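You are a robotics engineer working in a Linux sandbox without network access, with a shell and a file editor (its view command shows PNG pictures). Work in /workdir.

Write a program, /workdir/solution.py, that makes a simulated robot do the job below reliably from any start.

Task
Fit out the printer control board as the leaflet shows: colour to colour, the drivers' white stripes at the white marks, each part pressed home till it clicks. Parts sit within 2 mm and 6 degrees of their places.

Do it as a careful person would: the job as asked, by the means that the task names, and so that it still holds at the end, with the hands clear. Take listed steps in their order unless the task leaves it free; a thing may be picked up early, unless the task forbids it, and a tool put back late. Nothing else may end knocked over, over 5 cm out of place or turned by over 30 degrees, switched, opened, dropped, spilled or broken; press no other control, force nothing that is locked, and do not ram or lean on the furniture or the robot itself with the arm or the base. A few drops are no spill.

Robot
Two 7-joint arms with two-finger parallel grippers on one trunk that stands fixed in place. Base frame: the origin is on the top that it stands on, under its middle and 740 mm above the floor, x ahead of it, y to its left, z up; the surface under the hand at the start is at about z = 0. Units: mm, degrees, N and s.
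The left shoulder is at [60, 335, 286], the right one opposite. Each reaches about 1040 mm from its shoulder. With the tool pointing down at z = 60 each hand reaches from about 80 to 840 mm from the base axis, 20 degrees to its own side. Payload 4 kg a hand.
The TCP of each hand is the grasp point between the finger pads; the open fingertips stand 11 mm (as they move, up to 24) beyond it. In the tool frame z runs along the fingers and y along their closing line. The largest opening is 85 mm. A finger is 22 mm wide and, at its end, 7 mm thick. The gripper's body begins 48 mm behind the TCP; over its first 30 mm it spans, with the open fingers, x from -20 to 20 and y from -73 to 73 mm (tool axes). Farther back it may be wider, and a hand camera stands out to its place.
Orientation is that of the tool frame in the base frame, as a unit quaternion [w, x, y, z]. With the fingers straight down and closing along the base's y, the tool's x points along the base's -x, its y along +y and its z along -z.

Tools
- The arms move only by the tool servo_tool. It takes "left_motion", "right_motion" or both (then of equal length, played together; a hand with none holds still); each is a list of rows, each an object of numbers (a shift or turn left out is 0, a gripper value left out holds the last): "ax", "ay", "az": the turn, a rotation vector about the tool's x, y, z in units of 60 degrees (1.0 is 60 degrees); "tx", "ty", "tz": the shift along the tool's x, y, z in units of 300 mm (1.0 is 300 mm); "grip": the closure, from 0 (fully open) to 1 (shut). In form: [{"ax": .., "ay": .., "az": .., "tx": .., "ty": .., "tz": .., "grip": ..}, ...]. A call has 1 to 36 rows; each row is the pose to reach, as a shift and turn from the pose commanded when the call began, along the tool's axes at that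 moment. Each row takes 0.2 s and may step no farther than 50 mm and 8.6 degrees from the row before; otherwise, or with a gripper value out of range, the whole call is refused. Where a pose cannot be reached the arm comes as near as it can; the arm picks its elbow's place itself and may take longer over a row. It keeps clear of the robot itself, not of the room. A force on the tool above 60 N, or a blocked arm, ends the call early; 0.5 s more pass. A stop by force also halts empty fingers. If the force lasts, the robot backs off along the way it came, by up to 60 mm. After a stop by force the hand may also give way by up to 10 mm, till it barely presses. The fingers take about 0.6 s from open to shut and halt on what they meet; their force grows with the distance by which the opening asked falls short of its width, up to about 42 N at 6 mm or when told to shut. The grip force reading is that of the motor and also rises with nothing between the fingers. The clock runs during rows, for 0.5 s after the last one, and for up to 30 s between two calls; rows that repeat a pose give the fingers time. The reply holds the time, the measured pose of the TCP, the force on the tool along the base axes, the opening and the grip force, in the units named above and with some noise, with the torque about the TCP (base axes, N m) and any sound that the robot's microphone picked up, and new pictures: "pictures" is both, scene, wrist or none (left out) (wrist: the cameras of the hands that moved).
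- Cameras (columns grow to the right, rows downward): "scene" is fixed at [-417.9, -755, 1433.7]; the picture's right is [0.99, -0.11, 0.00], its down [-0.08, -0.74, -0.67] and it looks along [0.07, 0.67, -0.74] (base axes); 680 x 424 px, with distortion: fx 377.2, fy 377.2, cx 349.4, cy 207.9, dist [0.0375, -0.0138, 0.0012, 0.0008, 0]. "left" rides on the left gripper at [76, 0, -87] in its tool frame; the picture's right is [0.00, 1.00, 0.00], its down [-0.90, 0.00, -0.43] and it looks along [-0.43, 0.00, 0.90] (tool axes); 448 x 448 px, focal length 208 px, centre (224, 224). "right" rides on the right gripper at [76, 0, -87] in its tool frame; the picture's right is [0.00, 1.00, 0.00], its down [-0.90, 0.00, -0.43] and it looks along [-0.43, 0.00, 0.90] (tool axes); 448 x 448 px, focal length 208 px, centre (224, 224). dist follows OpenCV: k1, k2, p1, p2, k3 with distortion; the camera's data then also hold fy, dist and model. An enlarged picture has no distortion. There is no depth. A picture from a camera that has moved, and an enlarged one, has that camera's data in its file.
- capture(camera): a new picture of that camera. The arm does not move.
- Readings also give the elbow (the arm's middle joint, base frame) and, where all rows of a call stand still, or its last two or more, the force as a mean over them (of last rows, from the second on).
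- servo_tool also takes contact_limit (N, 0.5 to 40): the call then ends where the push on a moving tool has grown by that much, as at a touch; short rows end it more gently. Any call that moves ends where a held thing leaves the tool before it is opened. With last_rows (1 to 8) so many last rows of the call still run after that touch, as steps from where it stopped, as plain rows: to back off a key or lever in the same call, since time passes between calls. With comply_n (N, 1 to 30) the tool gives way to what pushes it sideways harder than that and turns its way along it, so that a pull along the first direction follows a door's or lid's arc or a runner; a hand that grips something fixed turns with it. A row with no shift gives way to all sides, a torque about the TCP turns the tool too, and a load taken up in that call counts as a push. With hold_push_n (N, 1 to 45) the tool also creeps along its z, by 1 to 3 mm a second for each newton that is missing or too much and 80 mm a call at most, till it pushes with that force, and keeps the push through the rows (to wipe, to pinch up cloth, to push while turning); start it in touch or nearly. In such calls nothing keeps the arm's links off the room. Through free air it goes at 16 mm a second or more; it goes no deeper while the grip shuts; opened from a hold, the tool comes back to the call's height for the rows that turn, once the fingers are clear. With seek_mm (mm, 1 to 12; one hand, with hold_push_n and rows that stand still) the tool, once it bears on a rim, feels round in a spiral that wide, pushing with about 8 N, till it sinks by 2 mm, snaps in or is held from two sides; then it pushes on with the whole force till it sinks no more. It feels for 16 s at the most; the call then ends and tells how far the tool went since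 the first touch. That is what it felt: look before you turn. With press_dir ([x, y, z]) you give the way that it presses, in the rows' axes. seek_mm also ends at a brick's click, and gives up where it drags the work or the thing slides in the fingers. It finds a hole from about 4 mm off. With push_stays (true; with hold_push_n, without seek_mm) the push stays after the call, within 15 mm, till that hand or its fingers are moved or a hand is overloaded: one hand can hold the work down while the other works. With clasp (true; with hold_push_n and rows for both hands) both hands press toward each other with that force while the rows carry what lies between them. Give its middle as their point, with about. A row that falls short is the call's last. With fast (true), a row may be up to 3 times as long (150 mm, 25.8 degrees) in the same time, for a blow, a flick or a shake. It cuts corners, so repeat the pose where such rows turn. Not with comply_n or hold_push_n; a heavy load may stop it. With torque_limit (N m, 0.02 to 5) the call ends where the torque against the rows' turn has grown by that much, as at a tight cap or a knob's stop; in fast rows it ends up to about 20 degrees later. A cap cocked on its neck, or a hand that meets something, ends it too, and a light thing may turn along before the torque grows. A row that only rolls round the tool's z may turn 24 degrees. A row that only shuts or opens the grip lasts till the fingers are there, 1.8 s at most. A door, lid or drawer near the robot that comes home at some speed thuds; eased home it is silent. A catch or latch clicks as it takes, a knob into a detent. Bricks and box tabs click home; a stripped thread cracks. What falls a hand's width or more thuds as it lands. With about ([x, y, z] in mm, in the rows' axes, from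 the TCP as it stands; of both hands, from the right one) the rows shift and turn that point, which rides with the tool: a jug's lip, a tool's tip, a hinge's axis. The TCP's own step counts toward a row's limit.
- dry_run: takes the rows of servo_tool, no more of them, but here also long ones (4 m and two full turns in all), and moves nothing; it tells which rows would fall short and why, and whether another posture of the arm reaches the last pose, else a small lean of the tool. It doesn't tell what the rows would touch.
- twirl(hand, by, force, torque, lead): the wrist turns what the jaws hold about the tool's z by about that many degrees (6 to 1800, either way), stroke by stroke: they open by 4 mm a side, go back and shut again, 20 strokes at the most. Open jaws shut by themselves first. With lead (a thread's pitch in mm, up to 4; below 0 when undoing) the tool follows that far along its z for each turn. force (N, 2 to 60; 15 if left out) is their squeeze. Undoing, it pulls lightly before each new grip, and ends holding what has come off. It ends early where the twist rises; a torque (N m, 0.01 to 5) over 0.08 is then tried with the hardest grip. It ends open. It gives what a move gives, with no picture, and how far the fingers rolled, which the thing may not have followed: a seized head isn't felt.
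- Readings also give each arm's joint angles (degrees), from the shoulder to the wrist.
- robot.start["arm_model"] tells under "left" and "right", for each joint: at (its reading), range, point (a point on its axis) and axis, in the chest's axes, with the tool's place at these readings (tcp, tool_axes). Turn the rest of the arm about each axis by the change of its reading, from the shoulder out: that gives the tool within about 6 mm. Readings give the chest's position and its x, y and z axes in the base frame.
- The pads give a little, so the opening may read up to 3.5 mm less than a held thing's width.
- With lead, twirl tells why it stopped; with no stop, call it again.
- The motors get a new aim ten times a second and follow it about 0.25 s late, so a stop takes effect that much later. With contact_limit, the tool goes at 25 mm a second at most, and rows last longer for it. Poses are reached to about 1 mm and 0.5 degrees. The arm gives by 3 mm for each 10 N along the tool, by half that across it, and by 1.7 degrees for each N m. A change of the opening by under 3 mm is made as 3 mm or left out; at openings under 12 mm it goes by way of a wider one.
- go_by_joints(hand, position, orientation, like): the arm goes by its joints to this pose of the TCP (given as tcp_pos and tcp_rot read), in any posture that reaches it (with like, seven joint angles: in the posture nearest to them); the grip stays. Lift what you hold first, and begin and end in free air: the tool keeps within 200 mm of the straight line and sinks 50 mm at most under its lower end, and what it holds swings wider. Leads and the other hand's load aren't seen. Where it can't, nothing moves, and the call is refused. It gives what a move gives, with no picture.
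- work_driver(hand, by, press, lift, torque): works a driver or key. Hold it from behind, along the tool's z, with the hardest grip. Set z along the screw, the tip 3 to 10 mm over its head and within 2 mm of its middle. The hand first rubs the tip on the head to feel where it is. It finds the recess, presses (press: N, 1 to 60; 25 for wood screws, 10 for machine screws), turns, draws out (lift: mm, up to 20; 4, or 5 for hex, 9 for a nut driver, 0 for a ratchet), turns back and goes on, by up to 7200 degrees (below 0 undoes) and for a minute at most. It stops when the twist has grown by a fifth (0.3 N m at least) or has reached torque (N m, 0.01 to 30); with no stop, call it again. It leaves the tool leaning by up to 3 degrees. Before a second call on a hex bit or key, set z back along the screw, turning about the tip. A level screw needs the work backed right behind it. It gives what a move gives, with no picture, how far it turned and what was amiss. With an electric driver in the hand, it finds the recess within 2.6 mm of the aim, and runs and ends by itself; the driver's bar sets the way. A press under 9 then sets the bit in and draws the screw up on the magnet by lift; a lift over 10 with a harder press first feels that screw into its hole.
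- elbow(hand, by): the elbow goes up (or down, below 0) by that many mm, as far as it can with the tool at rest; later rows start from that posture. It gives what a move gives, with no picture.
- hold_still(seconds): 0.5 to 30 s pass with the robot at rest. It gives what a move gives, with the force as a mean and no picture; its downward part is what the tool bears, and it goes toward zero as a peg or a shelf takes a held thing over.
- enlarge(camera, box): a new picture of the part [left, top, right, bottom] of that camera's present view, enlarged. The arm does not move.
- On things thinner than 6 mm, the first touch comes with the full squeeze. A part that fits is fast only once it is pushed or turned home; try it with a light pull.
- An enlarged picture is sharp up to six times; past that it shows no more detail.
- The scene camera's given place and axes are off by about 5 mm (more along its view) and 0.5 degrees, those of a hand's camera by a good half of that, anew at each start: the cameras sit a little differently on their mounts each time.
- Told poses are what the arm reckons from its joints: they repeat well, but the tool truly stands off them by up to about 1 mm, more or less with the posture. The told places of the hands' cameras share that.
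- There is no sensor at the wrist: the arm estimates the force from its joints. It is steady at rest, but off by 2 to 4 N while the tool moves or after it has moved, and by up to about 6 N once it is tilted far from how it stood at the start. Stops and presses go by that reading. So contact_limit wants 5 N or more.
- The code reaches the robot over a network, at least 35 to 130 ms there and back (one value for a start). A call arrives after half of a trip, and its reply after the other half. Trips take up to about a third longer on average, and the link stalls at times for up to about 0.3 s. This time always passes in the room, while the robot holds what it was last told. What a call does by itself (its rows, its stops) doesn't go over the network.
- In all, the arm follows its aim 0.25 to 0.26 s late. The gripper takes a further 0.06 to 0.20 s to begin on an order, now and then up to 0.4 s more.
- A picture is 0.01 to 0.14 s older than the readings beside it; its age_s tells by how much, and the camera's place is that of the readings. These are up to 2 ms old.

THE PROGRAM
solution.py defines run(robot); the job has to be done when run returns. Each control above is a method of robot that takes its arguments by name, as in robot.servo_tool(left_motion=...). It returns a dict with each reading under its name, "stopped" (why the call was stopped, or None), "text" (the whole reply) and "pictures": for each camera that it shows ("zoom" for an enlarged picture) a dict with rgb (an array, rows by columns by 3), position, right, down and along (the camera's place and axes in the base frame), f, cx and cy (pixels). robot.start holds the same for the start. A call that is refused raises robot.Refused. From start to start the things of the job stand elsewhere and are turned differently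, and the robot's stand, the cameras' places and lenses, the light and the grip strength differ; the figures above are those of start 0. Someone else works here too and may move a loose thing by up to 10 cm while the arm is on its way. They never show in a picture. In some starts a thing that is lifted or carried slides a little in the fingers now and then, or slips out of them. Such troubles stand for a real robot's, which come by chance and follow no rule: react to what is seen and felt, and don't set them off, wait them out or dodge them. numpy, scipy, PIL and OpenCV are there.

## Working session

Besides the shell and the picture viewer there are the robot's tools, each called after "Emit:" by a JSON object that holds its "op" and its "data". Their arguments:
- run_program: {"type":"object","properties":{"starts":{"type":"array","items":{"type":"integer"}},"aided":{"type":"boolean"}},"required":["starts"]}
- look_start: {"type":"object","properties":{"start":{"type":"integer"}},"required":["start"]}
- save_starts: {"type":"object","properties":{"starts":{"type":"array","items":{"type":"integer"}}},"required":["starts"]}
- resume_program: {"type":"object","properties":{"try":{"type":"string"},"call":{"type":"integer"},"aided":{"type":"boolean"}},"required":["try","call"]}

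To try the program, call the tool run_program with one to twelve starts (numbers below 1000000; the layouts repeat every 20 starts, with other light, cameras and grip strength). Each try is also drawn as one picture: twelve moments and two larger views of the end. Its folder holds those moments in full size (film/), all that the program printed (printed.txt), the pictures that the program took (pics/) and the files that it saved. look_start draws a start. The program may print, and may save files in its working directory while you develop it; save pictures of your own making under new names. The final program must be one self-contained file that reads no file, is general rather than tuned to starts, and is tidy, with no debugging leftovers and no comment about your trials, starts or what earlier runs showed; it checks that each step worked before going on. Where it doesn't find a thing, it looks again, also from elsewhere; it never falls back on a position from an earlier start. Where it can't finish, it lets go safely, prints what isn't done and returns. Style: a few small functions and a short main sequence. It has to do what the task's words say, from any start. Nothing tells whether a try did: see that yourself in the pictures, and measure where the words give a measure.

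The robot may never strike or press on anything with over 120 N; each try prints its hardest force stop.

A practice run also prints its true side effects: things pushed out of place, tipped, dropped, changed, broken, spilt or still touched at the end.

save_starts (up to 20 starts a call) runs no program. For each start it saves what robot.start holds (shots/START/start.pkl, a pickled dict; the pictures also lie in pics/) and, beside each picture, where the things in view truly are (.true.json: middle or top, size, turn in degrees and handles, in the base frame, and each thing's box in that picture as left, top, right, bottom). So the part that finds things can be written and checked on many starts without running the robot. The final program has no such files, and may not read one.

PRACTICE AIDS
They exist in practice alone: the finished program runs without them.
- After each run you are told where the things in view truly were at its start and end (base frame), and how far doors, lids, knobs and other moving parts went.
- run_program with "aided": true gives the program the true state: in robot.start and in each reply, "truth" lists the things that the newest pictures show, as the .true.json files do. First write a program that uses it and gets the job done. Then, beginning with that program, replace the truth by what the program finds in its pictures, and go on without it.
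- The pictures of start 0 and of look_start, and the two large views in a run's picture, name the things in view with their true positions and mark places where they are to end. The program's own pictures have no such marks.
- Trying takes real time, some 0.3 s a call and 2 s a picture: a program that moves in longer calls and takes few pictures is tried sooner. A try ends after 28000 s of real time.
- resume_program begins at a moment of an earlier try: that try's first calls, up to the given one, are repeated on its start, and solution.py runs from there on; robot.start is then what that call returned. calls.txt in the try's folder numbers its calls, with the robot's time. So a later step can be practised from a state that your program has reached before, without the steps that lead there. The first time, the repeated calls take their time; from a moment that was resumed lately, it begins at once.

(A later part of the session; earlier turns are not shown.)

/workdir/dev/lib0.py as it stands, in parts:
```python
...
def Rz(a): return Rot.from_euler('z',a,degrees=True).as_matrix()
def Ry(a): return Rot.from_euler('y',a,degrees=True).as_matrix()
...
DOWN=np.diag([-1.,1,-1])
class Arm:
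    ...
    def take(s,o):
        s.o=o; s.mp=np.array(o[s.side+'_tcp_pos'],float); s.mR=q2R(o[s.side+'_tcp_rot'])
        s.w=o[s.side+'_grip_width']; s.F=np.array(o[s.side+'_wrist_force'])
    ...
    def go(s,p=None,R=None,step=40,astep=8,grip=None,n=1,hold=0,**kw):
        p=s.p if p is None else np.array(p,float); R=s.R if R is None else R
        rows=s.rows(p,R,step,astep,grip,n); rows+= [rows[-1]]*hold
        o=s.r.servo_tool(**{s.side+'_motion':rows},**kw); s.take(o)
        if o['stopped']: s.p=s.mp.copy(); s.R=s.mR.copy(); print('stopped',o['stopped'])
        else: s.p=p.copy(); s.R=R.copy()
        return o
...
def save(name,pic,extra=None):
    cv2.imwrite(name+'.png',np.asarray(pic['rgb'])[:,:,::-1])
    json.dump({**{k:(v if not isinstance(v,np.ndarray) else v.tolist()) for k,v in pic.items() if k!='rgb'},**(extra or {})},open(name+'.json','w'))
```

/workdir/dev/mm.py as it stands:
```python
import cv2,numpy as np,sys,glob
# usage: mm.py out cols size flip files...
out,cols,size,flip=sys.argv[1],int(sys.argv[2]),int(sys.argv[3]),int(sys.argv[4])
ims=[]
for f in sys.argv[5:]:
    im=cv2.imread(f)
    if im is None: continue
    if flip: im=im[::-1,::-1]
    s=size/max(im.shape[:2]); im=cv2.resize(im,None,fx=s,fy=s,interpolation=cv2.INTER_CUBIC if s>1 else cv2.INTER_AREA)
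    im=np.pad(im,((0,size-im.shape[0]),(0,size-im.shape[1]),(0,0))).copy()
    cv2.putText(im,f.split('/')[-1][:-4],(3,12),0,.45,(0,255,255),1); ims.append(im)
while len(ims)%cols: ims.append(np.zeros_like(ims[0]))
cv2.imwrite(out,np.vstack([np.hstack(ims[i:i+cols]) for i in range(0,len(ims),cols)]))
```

Emit:
{"op": "run_program", "data": {"starts": [1]}}

```text
start 1: the program ran to its end; ended at 81 s after 67 calls; force stops 0; side effects: none; picture: runs/005_start1/film.png
truly, at the start (base frame, mm): printer control board middle [302.0, -173.0, 25.0], turned -85.0 degrees; red stepper driver middle [233.0, 95.0, 13.0], turned -90.0 degrees; green stepper driver middle [233.0, 15.0, 13.0], turned -90.0 degrees; blue stepper driver middle [283.0, 95.0, 13.0], turned -90.0 degrees; yellow stepper driver middle [283.0, 15.0, 13.0], turned -90.0 degrees; red heat sink middle [375.0, 126.0, 14.0], turned 162.0 degrees; green heat sink middle [320.0, 62.0, 14.0], turned -153.0 degrees; blue heat sink middle [395.0, 55.0, 14.0], turned -164.0 degrees; yellow heat sink middle [353.0, 76.0, 14.0], turned -82.0 degrees; red fuse middle [200.0, -393.0, 11.0], turned -179.0 degrees; blue fuse middle [238.0, -455.0, 19.0], turned -90.0 degrees; green terminal block middle [201.0, -319.0, 15.0], turned -35.0 degrees; orange terminal block middle [254.0, -314.0, 15.0], turned -107.0 degrees; radio module middle [290.0, -435.0, 17.0], turned -90.0 degrees; fan bridge middle [368.0, -395.0, 14.0], turned -90.0 degrees; control board leaflet middle [553.0, -125.0, 133.0], turned -86.0 degrees
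truly, at the end (base frame, mm): printer control board middle [302.0, -173.0, 25.0], turned -85.0 degrees; green stepper driver middle [233.0, 15.0, 13.0], turned -90.0 degrees; blue stepper driver middle [283.0, 95.0, 13.0], turned -90.0 degrees; yellow stepper driver middle [283.0, 15.0, 13.0], turned -90.0 degrees; green heat sink middle [320.0, 62.0, 14.0], turned -153.0 degrees; blue heat sink middle [395.0, 55.0, 14.0], turned -164.0 degrees; yellow heat sink middle [353.0, 76.0, 14.0], turned -82.0 degrees; red fuse middle [200.0, -393.0, 11.0], turned -179.0 degrees; blue fuse middle [238.0, -455.0, 19.0], turned -90.0 degrees; green terminal block middle [201.0, -319.0, 15.0], turned -35.0 degrees; orange terminal block middle [254.0, -314.0, 15.0], turned -107.0 degrees; radio module middle [290.0, -435.0, 17.0], turned -90.0 degrees; fan bridge middle [368.0, -395.0, 14.0], turned -90.0 degrees; fuse parts board middle [308.0, -395.0, 8.0], turned -90.0 degrees; control board leaflet middle [553.0, -125.0, 133.0], turned -86.0 degrees; driver parts board middle [308.0, 55.0, 8.0], turned -90.0 degrees
0.3,  23.9]), array([ 0.1, -0.5,  2.1])) then [329.8 230.3  23.9] [-0.2 -0.4  1.8] 32.0 56.0
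t: 56.0
left_tcp_pos: [329.8, 230.3, 23.9]
left_tcp_rot: [0.0, 0.001, 1.0, 0.001]
left_wrist_force: [-0.2, -0.4, 1.8]
left_mean force: [-0.04, -0.51, 1.89]
left_wrist_torque: [0.06, 0.03, 0.0]
left_grip_width: 0.0
left_grip_force: 32.0
left_joint angles: [16.1, 32.6, -5.2, 136.0, 14.0, 11.9, 146.0]
left_elbow: [278.9, 273.3, 641.1]
right_tcp_pos: [392.7, -489.1, 320.2]
right_tcp_rot: [0.001, 0.001, 1.0, 0.001]
right_wrist_force: [0.1, 0.0, 0.3]
right_mean force: [0.08, -0.04, 0.26]
right_wrist_torque: [0.0, -0.02, -0.02]
right_grip_width: 85.3
right_grip_force: 0.2
right_joint angles: [10.5, 9.6, 43.5, 95.8, -6.9, 77.2, -146.0]
right_elbow: [135.0, -323.0, 700.0]
chest position: [-0.0, -0.1, 285.7]
chest axes: [[1.0, 0.0, 0.0], [0.0, 1.0, 0.0], [0.0, 0.0, 1.0]]
t: 66.7
left_tcp_pos: [280.7, -141.2, 291.8]
left_tcp_rot: [0.378, 0.599, 0.597, -0.378]
left_wrist_force: [-0.4, -2.8, -3.9]
left_wrist_torque: [-0.47, 0.13, 0.25]
left_grip_width: 85.3
left_grip_force: 0.0
left_joint angles: [-10.6, 64.4, -98.0, 128.7, 120.7, 30.5, 115.8]
left_elbow: [427.9, 412.0, 473.0]
right_tcp_pos: [299.1, -330.6, 200.2]
right_tcp_rot: [0.001, 0.001, 1.0, 0.001]
right_wrist_force: [1.7, -0.7, -1.0]
right_wrist_torque: [0.08, 0.01, -0.04]
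right_grip_width: 85.3
right_grip_force: 0.0
right_joint angles: [86.1, 21.7, 110.0, 131.2, -24.1, 58.9, -141.7]
right_elbow: [85.0, -169.9, 674.1]
left joints allow a turn about the tool's z of: [120.0, -320.0]
chest position: [-0.0, -0.1, 285.7]
chest axes: [[1.0, 0.0, 0.0], [0.0, 1.0, 0.0], [0.0, 0.0, 1.0]]
t: 80.5
left_tcp_pos: [281.2, -140.9, 291.5]
left_tcp_rot: [0.378, 0.598, 0.598, -0.377]
left_wrist_force: [-0.4, -2.7, -4.0]
left_mean force: [-0.46, -2.69, -3.96]
left_wrist_torque: [-0.47, 0.13, 0.25]
left_grip_width: 85.3
left_grip_force: 0.0
left_joint angles: [-10.7, 64.4, -98.0, 128.7, 120.7, 30.5, 115.8]
left_elbow: [427.9, 412.0, 473.0]
right_tcp_pos: [299.8, -330.4, 199.8]
right_tcp_rot: [-0.001, -0.706, 0.708, 0.0]
right_wrist_force: [-0.4, 0.3, -1.0]
right_mean force: [-0.45, 0.29, -0.99]
right_wrist_torque: [0.05, 0.07, -0.03]
right_grip_width: 0.0
right_grip_force: 30.6
right_joint angles: [108.2, 5.9, 117.3, 131.0, -6.5, 52.0, -76.8]
right_elbow: [59.1, -279.1, 704.1]
right joints allow a turn about the tool's z of: [170.0, -250.0]
chest position: [-0.0, -0.1, 285.7]
chest axes: [[1.0, 0.0, 0.0], [0.0, 1.0, 0.0], [0.0, 0.0, 1.0]]
```

```bash
cd /workdir; d=runs/005_start1; head -32 $d/printed.txt | cut -c1-420; python3 dev/mm.py dev/m.png 3 448 1 $d/grip*.png $d/scene.png
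```

```text
dict_keys(['stopped', 'text', 'left hand would fall short', 'pictures']) left hand would fall short: row 3 (row 3: the arm would meet the robot's body; short by 0.0 mm and 47.0 degrees; another posture of the arm reaches the last pose)
stopped stopped in row 11 (left hand): the force on the tool changed by as much as was asked; the commanded pose now lies on the row's line, as far along as the tool got
g 0 w 85.3 p0 [329.  230.1  26.3] F0 [-0.5 -1.7  1. ] stop (array([330.2, 229.6,  10.9]), array([-0.9, -2.2,  3.3])) then [330.2 229.7  10.9] [-0.8 -1.9  2.8] 0.3 9.2
stopped stopped in row 8 (left hand): the force on the tool changed by as much as was asked; the commanded pose now lies on the row's line, as far along as the tool got
g 0.2 w 68.5 p0 [329.7 230.4  26.2] F0 [-0.3 -1.1 -0.1] stop (array([328.7, 230.1,  16.8]), array([-1. , -2. ,  0.1])) then [329.7 230.2  16.7] [-0.3 -0.4 -0.6] 0.0 15.2
stopped stopped in row 6 (left hand): the force on the tool changed by as much as was asked; the commanded pose now lies on the row's line, as far along as the tool got
g 0.4 w 51.2 p0 [330.9 230.2  26.5] F0 [ 0.3 -0.4  0.4] stop (array([331. , 230.4,  20.8]), array([ 0.7, -0.9,  1. ])) then [331.  230.4  20.8] [ 0.7 -0.8  1.1] 0.3 20.6
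stopped stopped in row 3 (left hand): the force on the tool changed by as much as was asked; the commanded pose now lies on the row's line, as far along as the tool got
g 0.6 w 34.4 p0 [329.5 229.7  26.3] F0 [ 0.4 -1.9  0.8] stop (array([329.6, 229.9,  23.1]), array([0.9, 0.1, 1.7])) then [329.8 229.8  23.1] [1.2 0.  1.2] 0.0 25.6
stopped stopped in row 4 (left hand): the force on the tool changed by as much as was asked; the commanded pose now lies on the row's line, as far along as the tool got
g 0.7 w 25.2 p0 [330.  229.8  26.5] F0 [ 0.5 -1.2  1.9] stop (array([330.3, 230. ,  23.7]), array([-0.1, -1.4, -0.8])) then [330.3 230.   23.8] [-0.2 -1.4 -0.8] 0.0 30.8
stopped stopped in row 4 (left hand): the force on the tool changed by as much as was asked; the commanded pose now lies on the row's line, as far along as the tool got
g 0.8 w 17.2 p0 [329.8 230.2  26.5] F0 [ 0.  -0.6  0.6] stop (array([329.8, 230.1,  24.3]), array([-0.7, -1.1,  1.4])) then [329.8 230.1  24.3] [-0.7 -1.1  1.2] 0.0 35.9
stopped stopped in row 4 (left hand): the force on the tool changed by as much as was asked; the commanded pose now lies on the row's line, as far along as the tool got
g 0.85 w 12.5 p0 [330.8 230.   26. ] F0 [0.1 0.  1.5] stop (array([330.6, 230. ,  24.4]), array([ 0.9, -0.1,  0.1])) then [330.7 230.1  24.4] [ 1.  -0.1 -0.2] 0.1 41.0
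stopped stopped in row 3 (left hand): the force on the tool changed by as much as was asked; the commanded pose now lies on the row's line, as far along as the tool got
g 0.9 w 8.8 p0 [329.2 230.2  26.7] F0 [ 0.  -0.6  0.9] stop (array([329.6, 230.1,  24.2]), array([-0.4, -0.5,  1.5])) then [329.6 230.2  24.2] [-0.5 -0.5  1.2] 0.0 46.0
stopped stopped in row 3 (left hand): the force on the tool changed by as much as was asked; the commanded pose now lies on the row's line, as far along as the tool got
g 0.95 w 4.1 p0 [330.3 229.8  26.8] F0 [-1.3 -0.7 -0.7] stop (array([330.1, 229.6,  24.1]), array([-0.4, -0.2,  1.8])) then [330.1 229.7  24.1] [-0.5 -0.1  1.6] 0.1 51.0
stopped stopped in row 3 (left hand): the force on the tool changed by as much as was asked; the commanded pose now lies on the row's line, as far along as the tool got
g 1 w 0.0 p0 [329.7 230.7  26.6] F0 [-0.6 -0.5 -0.6] stop (array([329.7, 230.3,  23.9]), array([ 0.1, -0.5,  2.1])) then [329.8 230.3  23.9] [-0.2 -0.4  1.8] 32.0 56.0
t: 56.0
left_tcp_pos: [329.8, 230.3, 23.9]
left_tcp_rot: [0.0, 0.001, 1.0, 0.001]
left_wrist_force: [-0.2, -0.4, 1.8]
left_mean force: [-0.04, -0.51, 1.89]
left_wrist_torque: [0.06, 0.03, 0.0]
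left_grip_width: 0.0
left_grip_force: 32.0
left_joint angles: [16.1, 32.6, -5.2, 136.0, 14.0, 11.9, 146.0]
left_elbow: [278.9, 273.3, 641.1]
right_tcp_pos: [392.7, -489.1, 320.2]
```

View /workdir/dev/m.png

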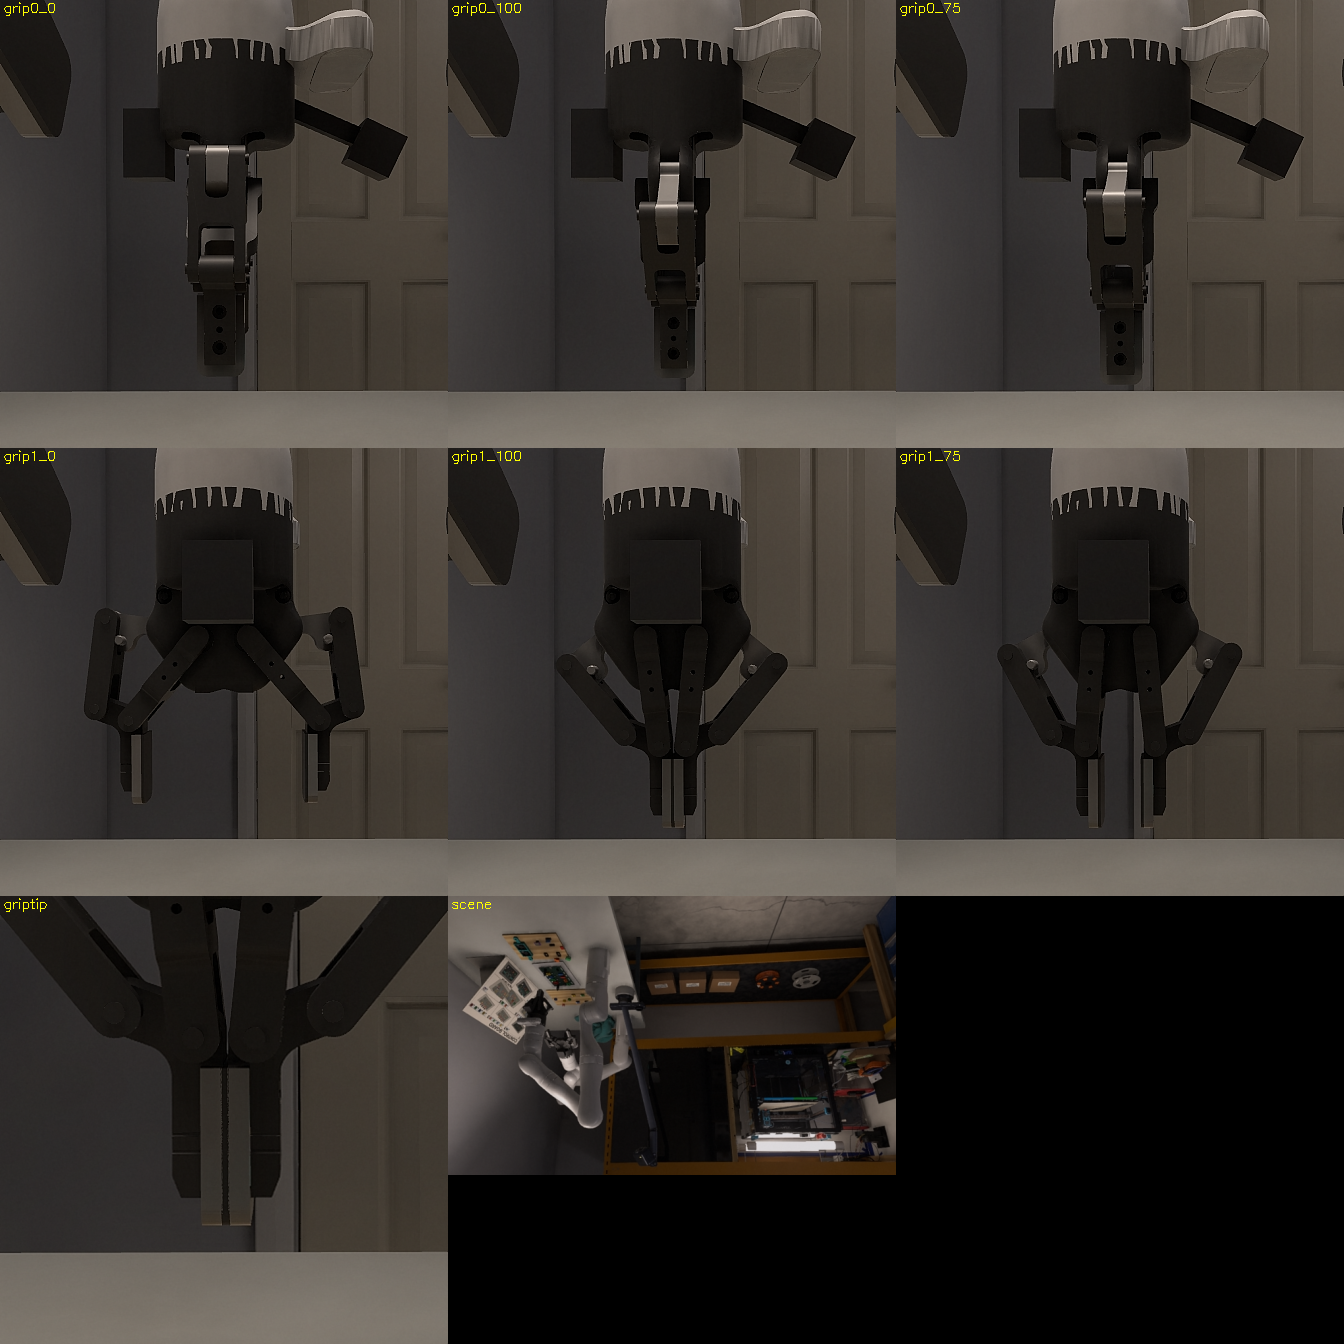

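```bash
cd /workdir; cat dev/lib0.py > solution.py; cat >> solution.py <<'E'
def proj(pic,P):
    d=np.array(P,float)-pic['position']; z=d@pic['along']
    return np.array([pic['cx']+pic['f']*(d@pic['right'])/z,pic['cy']+pic['f']*(d@pic['down'])/z])
def zoom(robot,A,P,half,name):
    c=A.mp+A.mR@[76,0,-87]; al=A.mR@[-.4305,0,.9026]; ri=A.mR@[0,1,0.]
    u,v=proj(dict(position=c,along=al,right=ri,down=np.cross(al,ri),f=207.8,cx=224,cy=224),P)
    u,v=np.clip([u,v],half,448-half)
    o=robot.enlarge(camera=A.side,box=[float(u-half),float(v-half),float(u+half),float(v+half)])
    save(name,o['pictures']['zoom'],{k:A.o[k] for k in A.o if 'tcp' in k or 'width' in k})
def aim(A,P,dist,yaw,tilt,off=20):
    # the target lies 'off' degrees above the picture's middle
    R=Rz(yaw)@Ry(tilt)@DOWN
    a=np.radians(25.5-off); ray=R@[-np.sin(a),0,np.cos(a)]
    return np.array(P,float)-ray*dist-R@[76,0,-87.],R
def run(robot):
    L=Arm(robot,'left'); Rr=Arm(robot,'right')
    Rr.go([300,-600,300],DOWN)
    L.go([330,-100,150],DOWN)
    print('err',L.mp-L.p)
    for i in range(3):
        L.take(robot.hold_still(seconds=.5)); print('hold',np.round(L.mp-L.p,2))
    for d in ([.3,0,0],[.3,0,0],[.3,0,0],[-.5,0,0],[0,.5,0],[0,-1,0],[0,0,-10],[0,0,-10],[0,0,20],[0,0,0],[0,0,0]):
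        L.go(L.p+d); e=L.mp-L.p; L.take(robot.hold_still(seconds=.5)); print(d,np.round(e,2),np.round(L.mp-L.p,2),np.round(Rot.from_matrix(L.R.T@L.mR).as_rotvec(degrees=True),2),L.F)
    B=np.array([302,-173,15.]); k=0
    for yaw,tilt in ((0,5),(0,-25),(-60,20),(-90,-25),(-90,5),(-170,5),(-90,5),(0,5),(80,5),(80,-25)):
        L.go(*aim(L,B,210,yaw,tilt),hold=2)
        print(yaw,tilt,np.round(L.mp-L.p,2),L.o['left_joint angles'])
        zoom(robot,L,B,105,f'b{k}')
        if k in (0,1,3,5,9):
            for i,(dx,dy) in enumerate([(-28,-55),(-28,0),(-28,55),(28,-55),(28,0),(28,55)]):
                zoom(robot,L,B+Rz(5)@[dx,dy,5],38,f'b{k}_{i}')
        k+=1
    L.go([300,0,200],DOWN)
    for n,P in (('drv',[283,15,13]),('hs',[320,62,13])):
        for j,(yaw,tilt) in enumerate(((0,5),(0,-55),(-90,-55),(-140,-35))):
            L.go(L.p*[1,1,0]+[0,0,120])
            L.go(*aim(L,P,150,yaw,tilt,5),hold=2); zoom(robot,L,P,37,f'{n}{j}')
        L.go([300,0,200],Rz(-70)@DOWN);L.go([300,0,200],DOWN)
    L.go([300,200,250],DOWN)
    for n,P in (('fuse',[200,-393,11]),('bfuse',[238,-455,19]),('gtb',[201,-319,15]),('otb',[254,-314,15]),('radio',[290,-435,17]),('fan',[368,-395,14])):
        for j,(yaw,tilt) in enumerate(((180,-25),(180,10),(90,-35))):
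            Rr.go(Rr.p*[1,1,0]+[0,0,150])
            Rr.go(*aim(Rr,P,170 if n=='fan' else 150,yaw-1,tilt,5+15*(n=='fan')),hold=2)
            print(n,j,np.round(Rr.mp-Rr.p,1),Rr.o['right_joint angles'])
            zoom(robot,Rr,P,110 if n=='fan' else 37,f'{n}{j}')
            if n=='fan':
                zoom(robot,Rr,np.add(P,[0,65,0]),37,f'{n}{j}a');zoom(robot,Rr,np.add(P,[0,-65,0]),37,f'{n}{j}b')
E
```

```text
(no output)
```

Emit:
{"op": "run_program", "data": {"starts": [1]}}

```text
start 1: the program ran to its end; ended at 166 s after 167 calls; force stops 0; side effects: none; picture: runs/006_start1/film.png
truly, at the start (base frame, mm): printer control board middle [302.0, -173.0, 25.0], turned -85.0 degrees; red stepper driver middle [233.0, 95.0, 13.0], turned -90.0 degrees; green stepper driver middle [233.0, 15.0, 13.0], turned -90.0 degrees; blue stepper driver middle [283.0, 95.0, 13.0], turned -90.0 degrees; yellow stepper driver middle [283.0, 15.0, 13.0], turned -90.0 degrees; red heat sink middle [375.0, 126.0, 14.0], turned 162.0 degrees; green heat sink middle [320.0, 62.0, 14.0], turned -153.0 degrees; blue heat sink middle [395.0, 55.0, 14.0], turned -164.0 degrees; yellow heat sink middle [353.0, 76.0, 14.0], turned -82.0 degrees; red fuse middle [200.0, -393.0, 11.0], turned -179.0 degrees; blue fuse middle [238.0, -455.0, 19.0], turned -90.0 degrees; green terminal block middle [201.0, -319.0, 15.0], turned -35.0 degrees; orange terminal block middle [254.0, -314.0, 15.0], turned -107.0 degrees; radio module middle [290.0, -435.0, 17.0], turned -90.0 degrees; fan bridge middle [368.0, -395.0, 14.0], turned -90.0 degrees; control board leaflet middle [553.0, -125.0, 133.0], turned -86.0 degrees
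truly, at the end (base frame, mm): printer control board middle [302.0, -173.0, 25.0], turned -85.0 degrees; red stepper driver middle [233.0, 95.0, 13.0], turned -90.0 degrees; green stepper driver middle [233.0, 15.0, 13.0], turned -90.0 degrees; blue stepper driver middle [283.0, 95.0, 13.0], turned -90.0 degrees; yellow stepper driver middle [283.0, 15.0, 13.0], turned -90.0 degrees; red heat sink middle [375.0, 126.0, 14.0], turned 162.0 degrees; green heat sink middle [320.0, 62.0, 14.0], turned -153.0 degrees; blue heat sink middle [395.0, 55.0, 14.0], turned -164.0 degrees; yellow heat sink middle [353.0, 76.0, 14.0], turned -82.0 degrees; red fuse middle [200.0, -393.0, 11.0], turned -179.0 degrees; blue fuse middle [238.0, -455.0, 19.0], turned -90.0 degrees; green terminal block middle [201.0, -319.0, 15.0], turned -35.0 degrees; orange terminal block middle [254.0, -314.0, 15.0], turned -107.0 degrees; radio module middle [290.0, -435.0, 17.0], turned -90.0 degrees; fan bridge middle [368.0, -395.0, 14.0], turned -90.0 degrees; fuse parts board middle [308.0, -395.0, 8.0], turned -90.0 degrees
 -0.2] [0. 0. 0.] [ 1.  -0.6 -0.8]
[0, 0.5, 0] [ 0.3 -0.5 -0.2] [ 0.3 -0.5 -0.2] [0. 0. 0.] [ 1.1 -0.6 -0.8]
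[0, -1, 0] [ 0.3  0.5 -0.2] [ 0.3  0.5 -0.2] [0. 0. 0.] [ 1.  -0.7 -0.7]
[0, 0, -10] [-0.4 -0.4 -0.3] [-0.2 -0.4  0.1] [0. 0. 0.] [-0.4 -0.5 -0.5]
[0, 0, -10] [0.2 0.  0. ] [0.1 0.1 0.1] [0. 0. 0.] [ 0.  -2.   0.7]
[0, 0, 20] [ 0.3  0.3 -0.4] [0.1 0.2 0.1] [0. 0. 0.] [-1.6 -0.6 -0.2]
[0, 0, 0] [0.1 0.2 0.2] [0.1 0.2 0.2] [0. 0. 0.] [-1.5 -0.5 -0.4]
[0, 0, 0] [0.1 0.2 0.2] [0.1 0.2 0.2] [0. 0. 0.] [-1.5 -0.5 -0.4]
0 5 [-0.5  0.3 -0.3] [53.4, 48.8, -5.9, 64.7, 0.1, 69.3, 122.8]
0 -25 [-0.16  0.2   0.29] [85.0, 38.6, 12.3, 88.0, 21.9, 50.0, 90.7]
-60 20 [-5.52  8.91  3.94] [63.3, 79.5, -13.1, 1.8, 12.5, 114.1, 169.4]
-90 -25 [-17.6    5.16  -3.71] [35.0, 34.3, -39.2, 110.5, 52.1, 19.7, 154.6]
-90 5 [-8.7  4.8 -0.6] [53.7, 56.3, -40.0, 60.0, 38.1, 76.8, 173.4]
-170 5 [ 36.09 -35.59  -2.5 ] [44.5, 78.0, -95.2, 67.1, 85.6, 103.8, 175.4]
-90 5 [49.2 51.7  2.6] [33.0, 75.1, -90.9, 66.3, 77.0, 96.7, 107.4]
0 5 [-44.7  74.9  -3.5] [17.1, 67.3, -87.8, 96.4, 72.4, 80.3, 4.9]
80 5 [-72.81  -8.79  -9.8 ] [31.2, 55.8, -74.5, 102.5, 68.7, 70.8, -89.2]
80 -25 [-10.04  16.92  -3.71] [39.2, 70.1, -73.2, 53.1, 49.0, 102.3, -53.4]
fuse 0 [-0.5 -0.4  0.5] [-15.5, 28.8, -2.6, 137.0, 10.4, 39.3, 2.5]
fuse 1 [20.7 -0.8 56.6] [-21.3, 8.9, -2.9, 145.1, 6.8, 37.5, 11.7]
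fuse 2 [21.6 -1.  44.1] [-35.2, 33.8, 13.9, 123.3, -18.0, 65.2, -35.0]
bfuse 0 [22.  -0.7 28.5] [-21.1, 44.2, -6.3, 106.3, 14.9, 77.0, 4.0]
bfuse 1 [21.  -0.4 42.2] [-36.2, 16.4, -9.2, 135.9, 12.7, 39.3, 15.5]
bfuse 2 [21.7 -0.5 29.4] [-41.0, 39.5, 9.2, 109.8, -14.5, 72.0, -37.9]
gtb 0 [23.2 -1.  43.7] [-12.1, 40.5, -18.3, 116.6, 6.3, 71.8, -12.7]
gtb 1 [22.2 -0.9 56.7] [-25.6, 9.4, -31.5, 144.9, 5.6, 39.3, -11.6]
gtb 2 [22.8 -0.2 44.4] [-41.5, 30.7, -8.1, 130.8, -17.7, 56.4, -49.9]
otb 0 [19.4 -0.7 24.1] [-17.6, 48.8, -28.7, 107.0, 12.4, 76.5, -20.9]
otb 1 [17.9 -0.8 37.3] [-28.3, 20.7, -39.0, 138.9, 17.3, 37.9, -26.0]
otb 2 [18.5 -0.8 24.6] [-43.1, 37.4, -17.7, 124.1, -15.4, 54.4, -59.2]
radio 0 [17.9 -0.9 10. ] [-33.3, 54.9, -32.9, 97.3, 25.9, 85.8, -14.8]
radio 1 [15.4 -0.8 23.7] [-54.3, 30.0, -44.3, 130.7, 33.6, 44.7, -16.8]
radio 2 [17.1 -0.8  9.9] [-56.1, 46.3, -22.4, 105.4, -1.8, 67.3, -62.0]
fan 0 [ 27.6  -1.1 -14.4] [-29.4, 60.9, -41.7, 83.8, 26.9, 96.7, -21.7]
fan 1 [20.6 -1.4  7.9] [-48.0, 34.5, -50.3, 125.3, 34.9, 49.8, -27.6]
fan 2 [ 27.1  -1.4 -22. ] [-47.9, 50.3, -29.8, 96.2, -3.0, 69.8, -74.8]
```

```bash
cd /workdir; d=$(ls -d runs/*|tail -1); cat $d/printed.txt | cut -c1-200
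```

```text
err [-0.4  0.  -0.3]
hold [-0.4  0.  -0.4]
hold [-0.4  0.  -0.4]
hold [-0.4  0.  -0.4]
[0.3, 0, 0] [-0.7  0.  -0.4] [-0.7  0.  -0.4] [0. 0. 0.] [1.  0.  0.5]
[0.3, 0, 0] [ 0.2  0.  -0.2] [ 0.1  0.  -0.2] [0. 0. 0.] [ 1.  -0.6 -0.7]
[0.3, 0, 0] [-0.2  0.  -0.2] [-0.2  0.  -0.2] [0. 0. 0.] [ 1.  -0.6 -0.8]
[-0.5, 0, 0] [ 0.3  0.  -0.2] [ 0.3  0.  -0.2] [0. 0. 0.] [ 1.  -0.6 -0.8]
[0, 0.5, 0] [ 0.3 -0.5 -0.2] [ 0.3 -0.5 -0.2] [0. 0. 0.] [ 1.1 -0.6 -0.8]
[0, -1, 0] [ 0.3  0.5 -0.2] [ 0.3  0.5 -0.2] [0. 0. 0.] [ 1.  -0.7 -0.7]
[0, 0, -10] [-0.4 -0.4 -0.3] [-0.2 -0.4  0.1] [0. 0. 0.] [-0.4 -0.5 -0.5]
[0, 0, -10] [0.2 0.  0. ] [0.1 0.1 0.1] [0. 0. 0.] [ 0.  -2.   0.7]
[0, 0, 20] [ 0.3  0.3 -0.4] [0.1 0.2 0.1] [0. 0. 0.] [-1.6 -0.6 -0.2]
[0, 0, 0] [0.1 0.2 0.2] [0.1 0.2 0.2] [0. 0. 0.] [-1.5 -0.5 -0.4]
[0, 0, 0] [0.1 0.2 0.2] [0.1 0.2 0.2] [0. 0. 0.] [-1.5 -0.5 -0.4]
0 5 [-0.5  0.3 -0.3] [53.4, 48.8, -5.9, 64.7, 0.1, 69.3, 122.8]
0 -25 [-0.16  0.2   0.29] [85.0, 38.6, 12.3, 88.0, 21.9, 50.0, 90.7]
-60 20 [-5.52  8.91  3.94] [63.3, 79.5, -13.1, 1.8, 12.5, 114.1, 169.4]
-90 -25 [-17.6    5.16  -3.71] [35.0, 34.3, -39.2, 110.5, 52.1, 19.7, 154.6]
-90 5 [-8.7  4.8 -0.6] [53.7, 56.3, -40.0, 60.0, 38.1, 76.8, 173.4]
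-170 5 [ 36.09 -35.59  -2.5 ] [44.5, 78.0, -95.2, 67.1, 85.6, 103.8, 175.4]
-90 5 [49.2 51.7  2.6] [33.0, 75.1, -90.9, 66.3, 77.0, 96.7, 107.4]
0 5 [-44.7  74.9  -3.5] [17.1, 67.3, -87.8, 96.4, 72.4, 80.3, 4.9]
80 5 [-72.81  -8.79  -9.8 ] [31.2, 55.8, -74.5, 102.5, 68.7, 70.8, -89.2]
80 -25 [-10.04  16.92  -3.71] [39.2, 70.1, -73.2, 53.1, 49.0, 102.3, -53.4]
fuse 0 [-0.5 -0.4  0.5] [-15.5, 28.8, -2.6, 137.0, 10.4, 39.3, 2.5]
fuse 1 [20.7 -0.8 56.6] [-21.3, 8.9, -2.9, 145.1, 6.8, 37.5, 11.7]
fuse 2 [21.6 -1.  44.1] [-35.2, 33.8, 13.9, 123.3, -18.0, 65.2, -35.0]
bfuse 0 [22.  -0.7 28.5] [-21.1, 44.2, -6.3, 106.3, 14.9, 77.0, 4.0]
bfuse 1 [21.  -0.4 42.2] [-36.2, 16.4, -9.2, 135.9, 12.7, 39.3, 15.5]
bfuse 2 [21.7 -0.5 29.4] [-41.0, 39.5, 9.2, 109.8, -14.5, 72.0, -37.9]
gtb 0 [23.2 -1.  43.7] [-12.1, 40.5, -18.3, 116.6, 6.3, 71.8, -12.7]
gtb 1 [22.2 -0.9 56.7] [-25.6, 9.4, -31.5, 144.9, 5.6, 39.3, -11.6]
gtb 2 [22.8 -0.2 44.4] [-41.5, 30.7, -8.1, 130.8, -17.7, 56.4, -49.9]
otb 0 [19.4 -0.7 24.1] [-17.6, 48.8, -28.7, 107.0, 12.4, 76.5, -20.9]
otb 1 [17.9 -0.8 37.3] [-28.3, 20.7, -39.0, 138.9, 17.3, 37.9, -26.0]
otb 2 [18.5 -0.8 24.6] [-43.1, 37.4, -17.7, 124.1, -15.4, 54.4, -59.2]
radio 0 [17.9 -0.9 10. ] [-33.3, 54.9, -32.9, 97.3, 25.9, 85.8, -14.8]
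radio 1 [15.4 -0.8 23.7] [-54.3, 30.0, -44.3, 130.7, 33.6, 44.7, -16.8]
radio 2 [17.1 -0.8  9.9] [-56.1, 46.3, -22.4, 105.4, -1.8, 67.3, -62.0]
fan 0 [ 27.6  -1.1 -14.4] [-29.4, 60.9, -41.7, 83.8, 26.9, 96.7, -21.7]
fan 1 [20.6 -1.4  7.9] [-48.0, 34.5, -50.3, 125.3, 34.9, 49.8, -27.6]
fan 2 [ 27.1  -1.4 -22. ] [-47.9, 50.3, -29.8, 96.2, -3.0, 69.8, -74.8]
```

```bash
cd /workdir; d=runs/006_start1; python3 dev/mm.py dev/m.png 4 400 1 $d/drv?.png $d/hs{0,1}.png $d/fuse{0,2}.png $d/{gtb,otb}{0,2}.png $d/radio{0,2}.png $d/b1_3.png $d/b1_5.png
cat > dev/rect.py <<'E'
import cv2,json,numpy as np,sys
sys.path.insert(0,'dev')
from lib0 import *
d='runs/006_start1/'
z=float(sys.argv[1]); s=7
X,Y=np.meshgrid(np.arange(-115*s,115*s)/s,np.arange(80*s,-80*s,-1)/s)
P=np.stack([X,Y,X*0+z],-1)@Rz(-85).T+[302,-173,0]
im=cv2.imread(d+'b0.png'); c=json.load(open(d+'b0.json'))
D=P-c['position']; zz=D@c['along']
u=c['cx']+c['f']*(D@c['right'])/zz-.5; v=c['cy']+c['f']*(D@c['down'])/zz-.5
o=cv2.remap(im,u.astype('f4'),v.astype('f4'),cv2.INTER_CUBIC)
o=(255*(o/255)**.7).astype('u1')
for x in range(-110,111,10): cv2.line(o,((x+115)*s,0),((x+115)*s,20),(0,255,255)); cv2.putText(o,str(x),((x+115)*s-10,35),0,.4,(0,255,255))
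for y in range(-70,71,10): cv2.line(o,(0,(80-y)*s),(20,(80-y)*s),(0,255,255)); cv2.putText(o,str(y),(22,(80-y)*s+4),0,.4,(0,255,255))
cv2.imwrite('dev/m2.png',o)
E
python3 dev/rect.py 15
```

```text
(no output)
```

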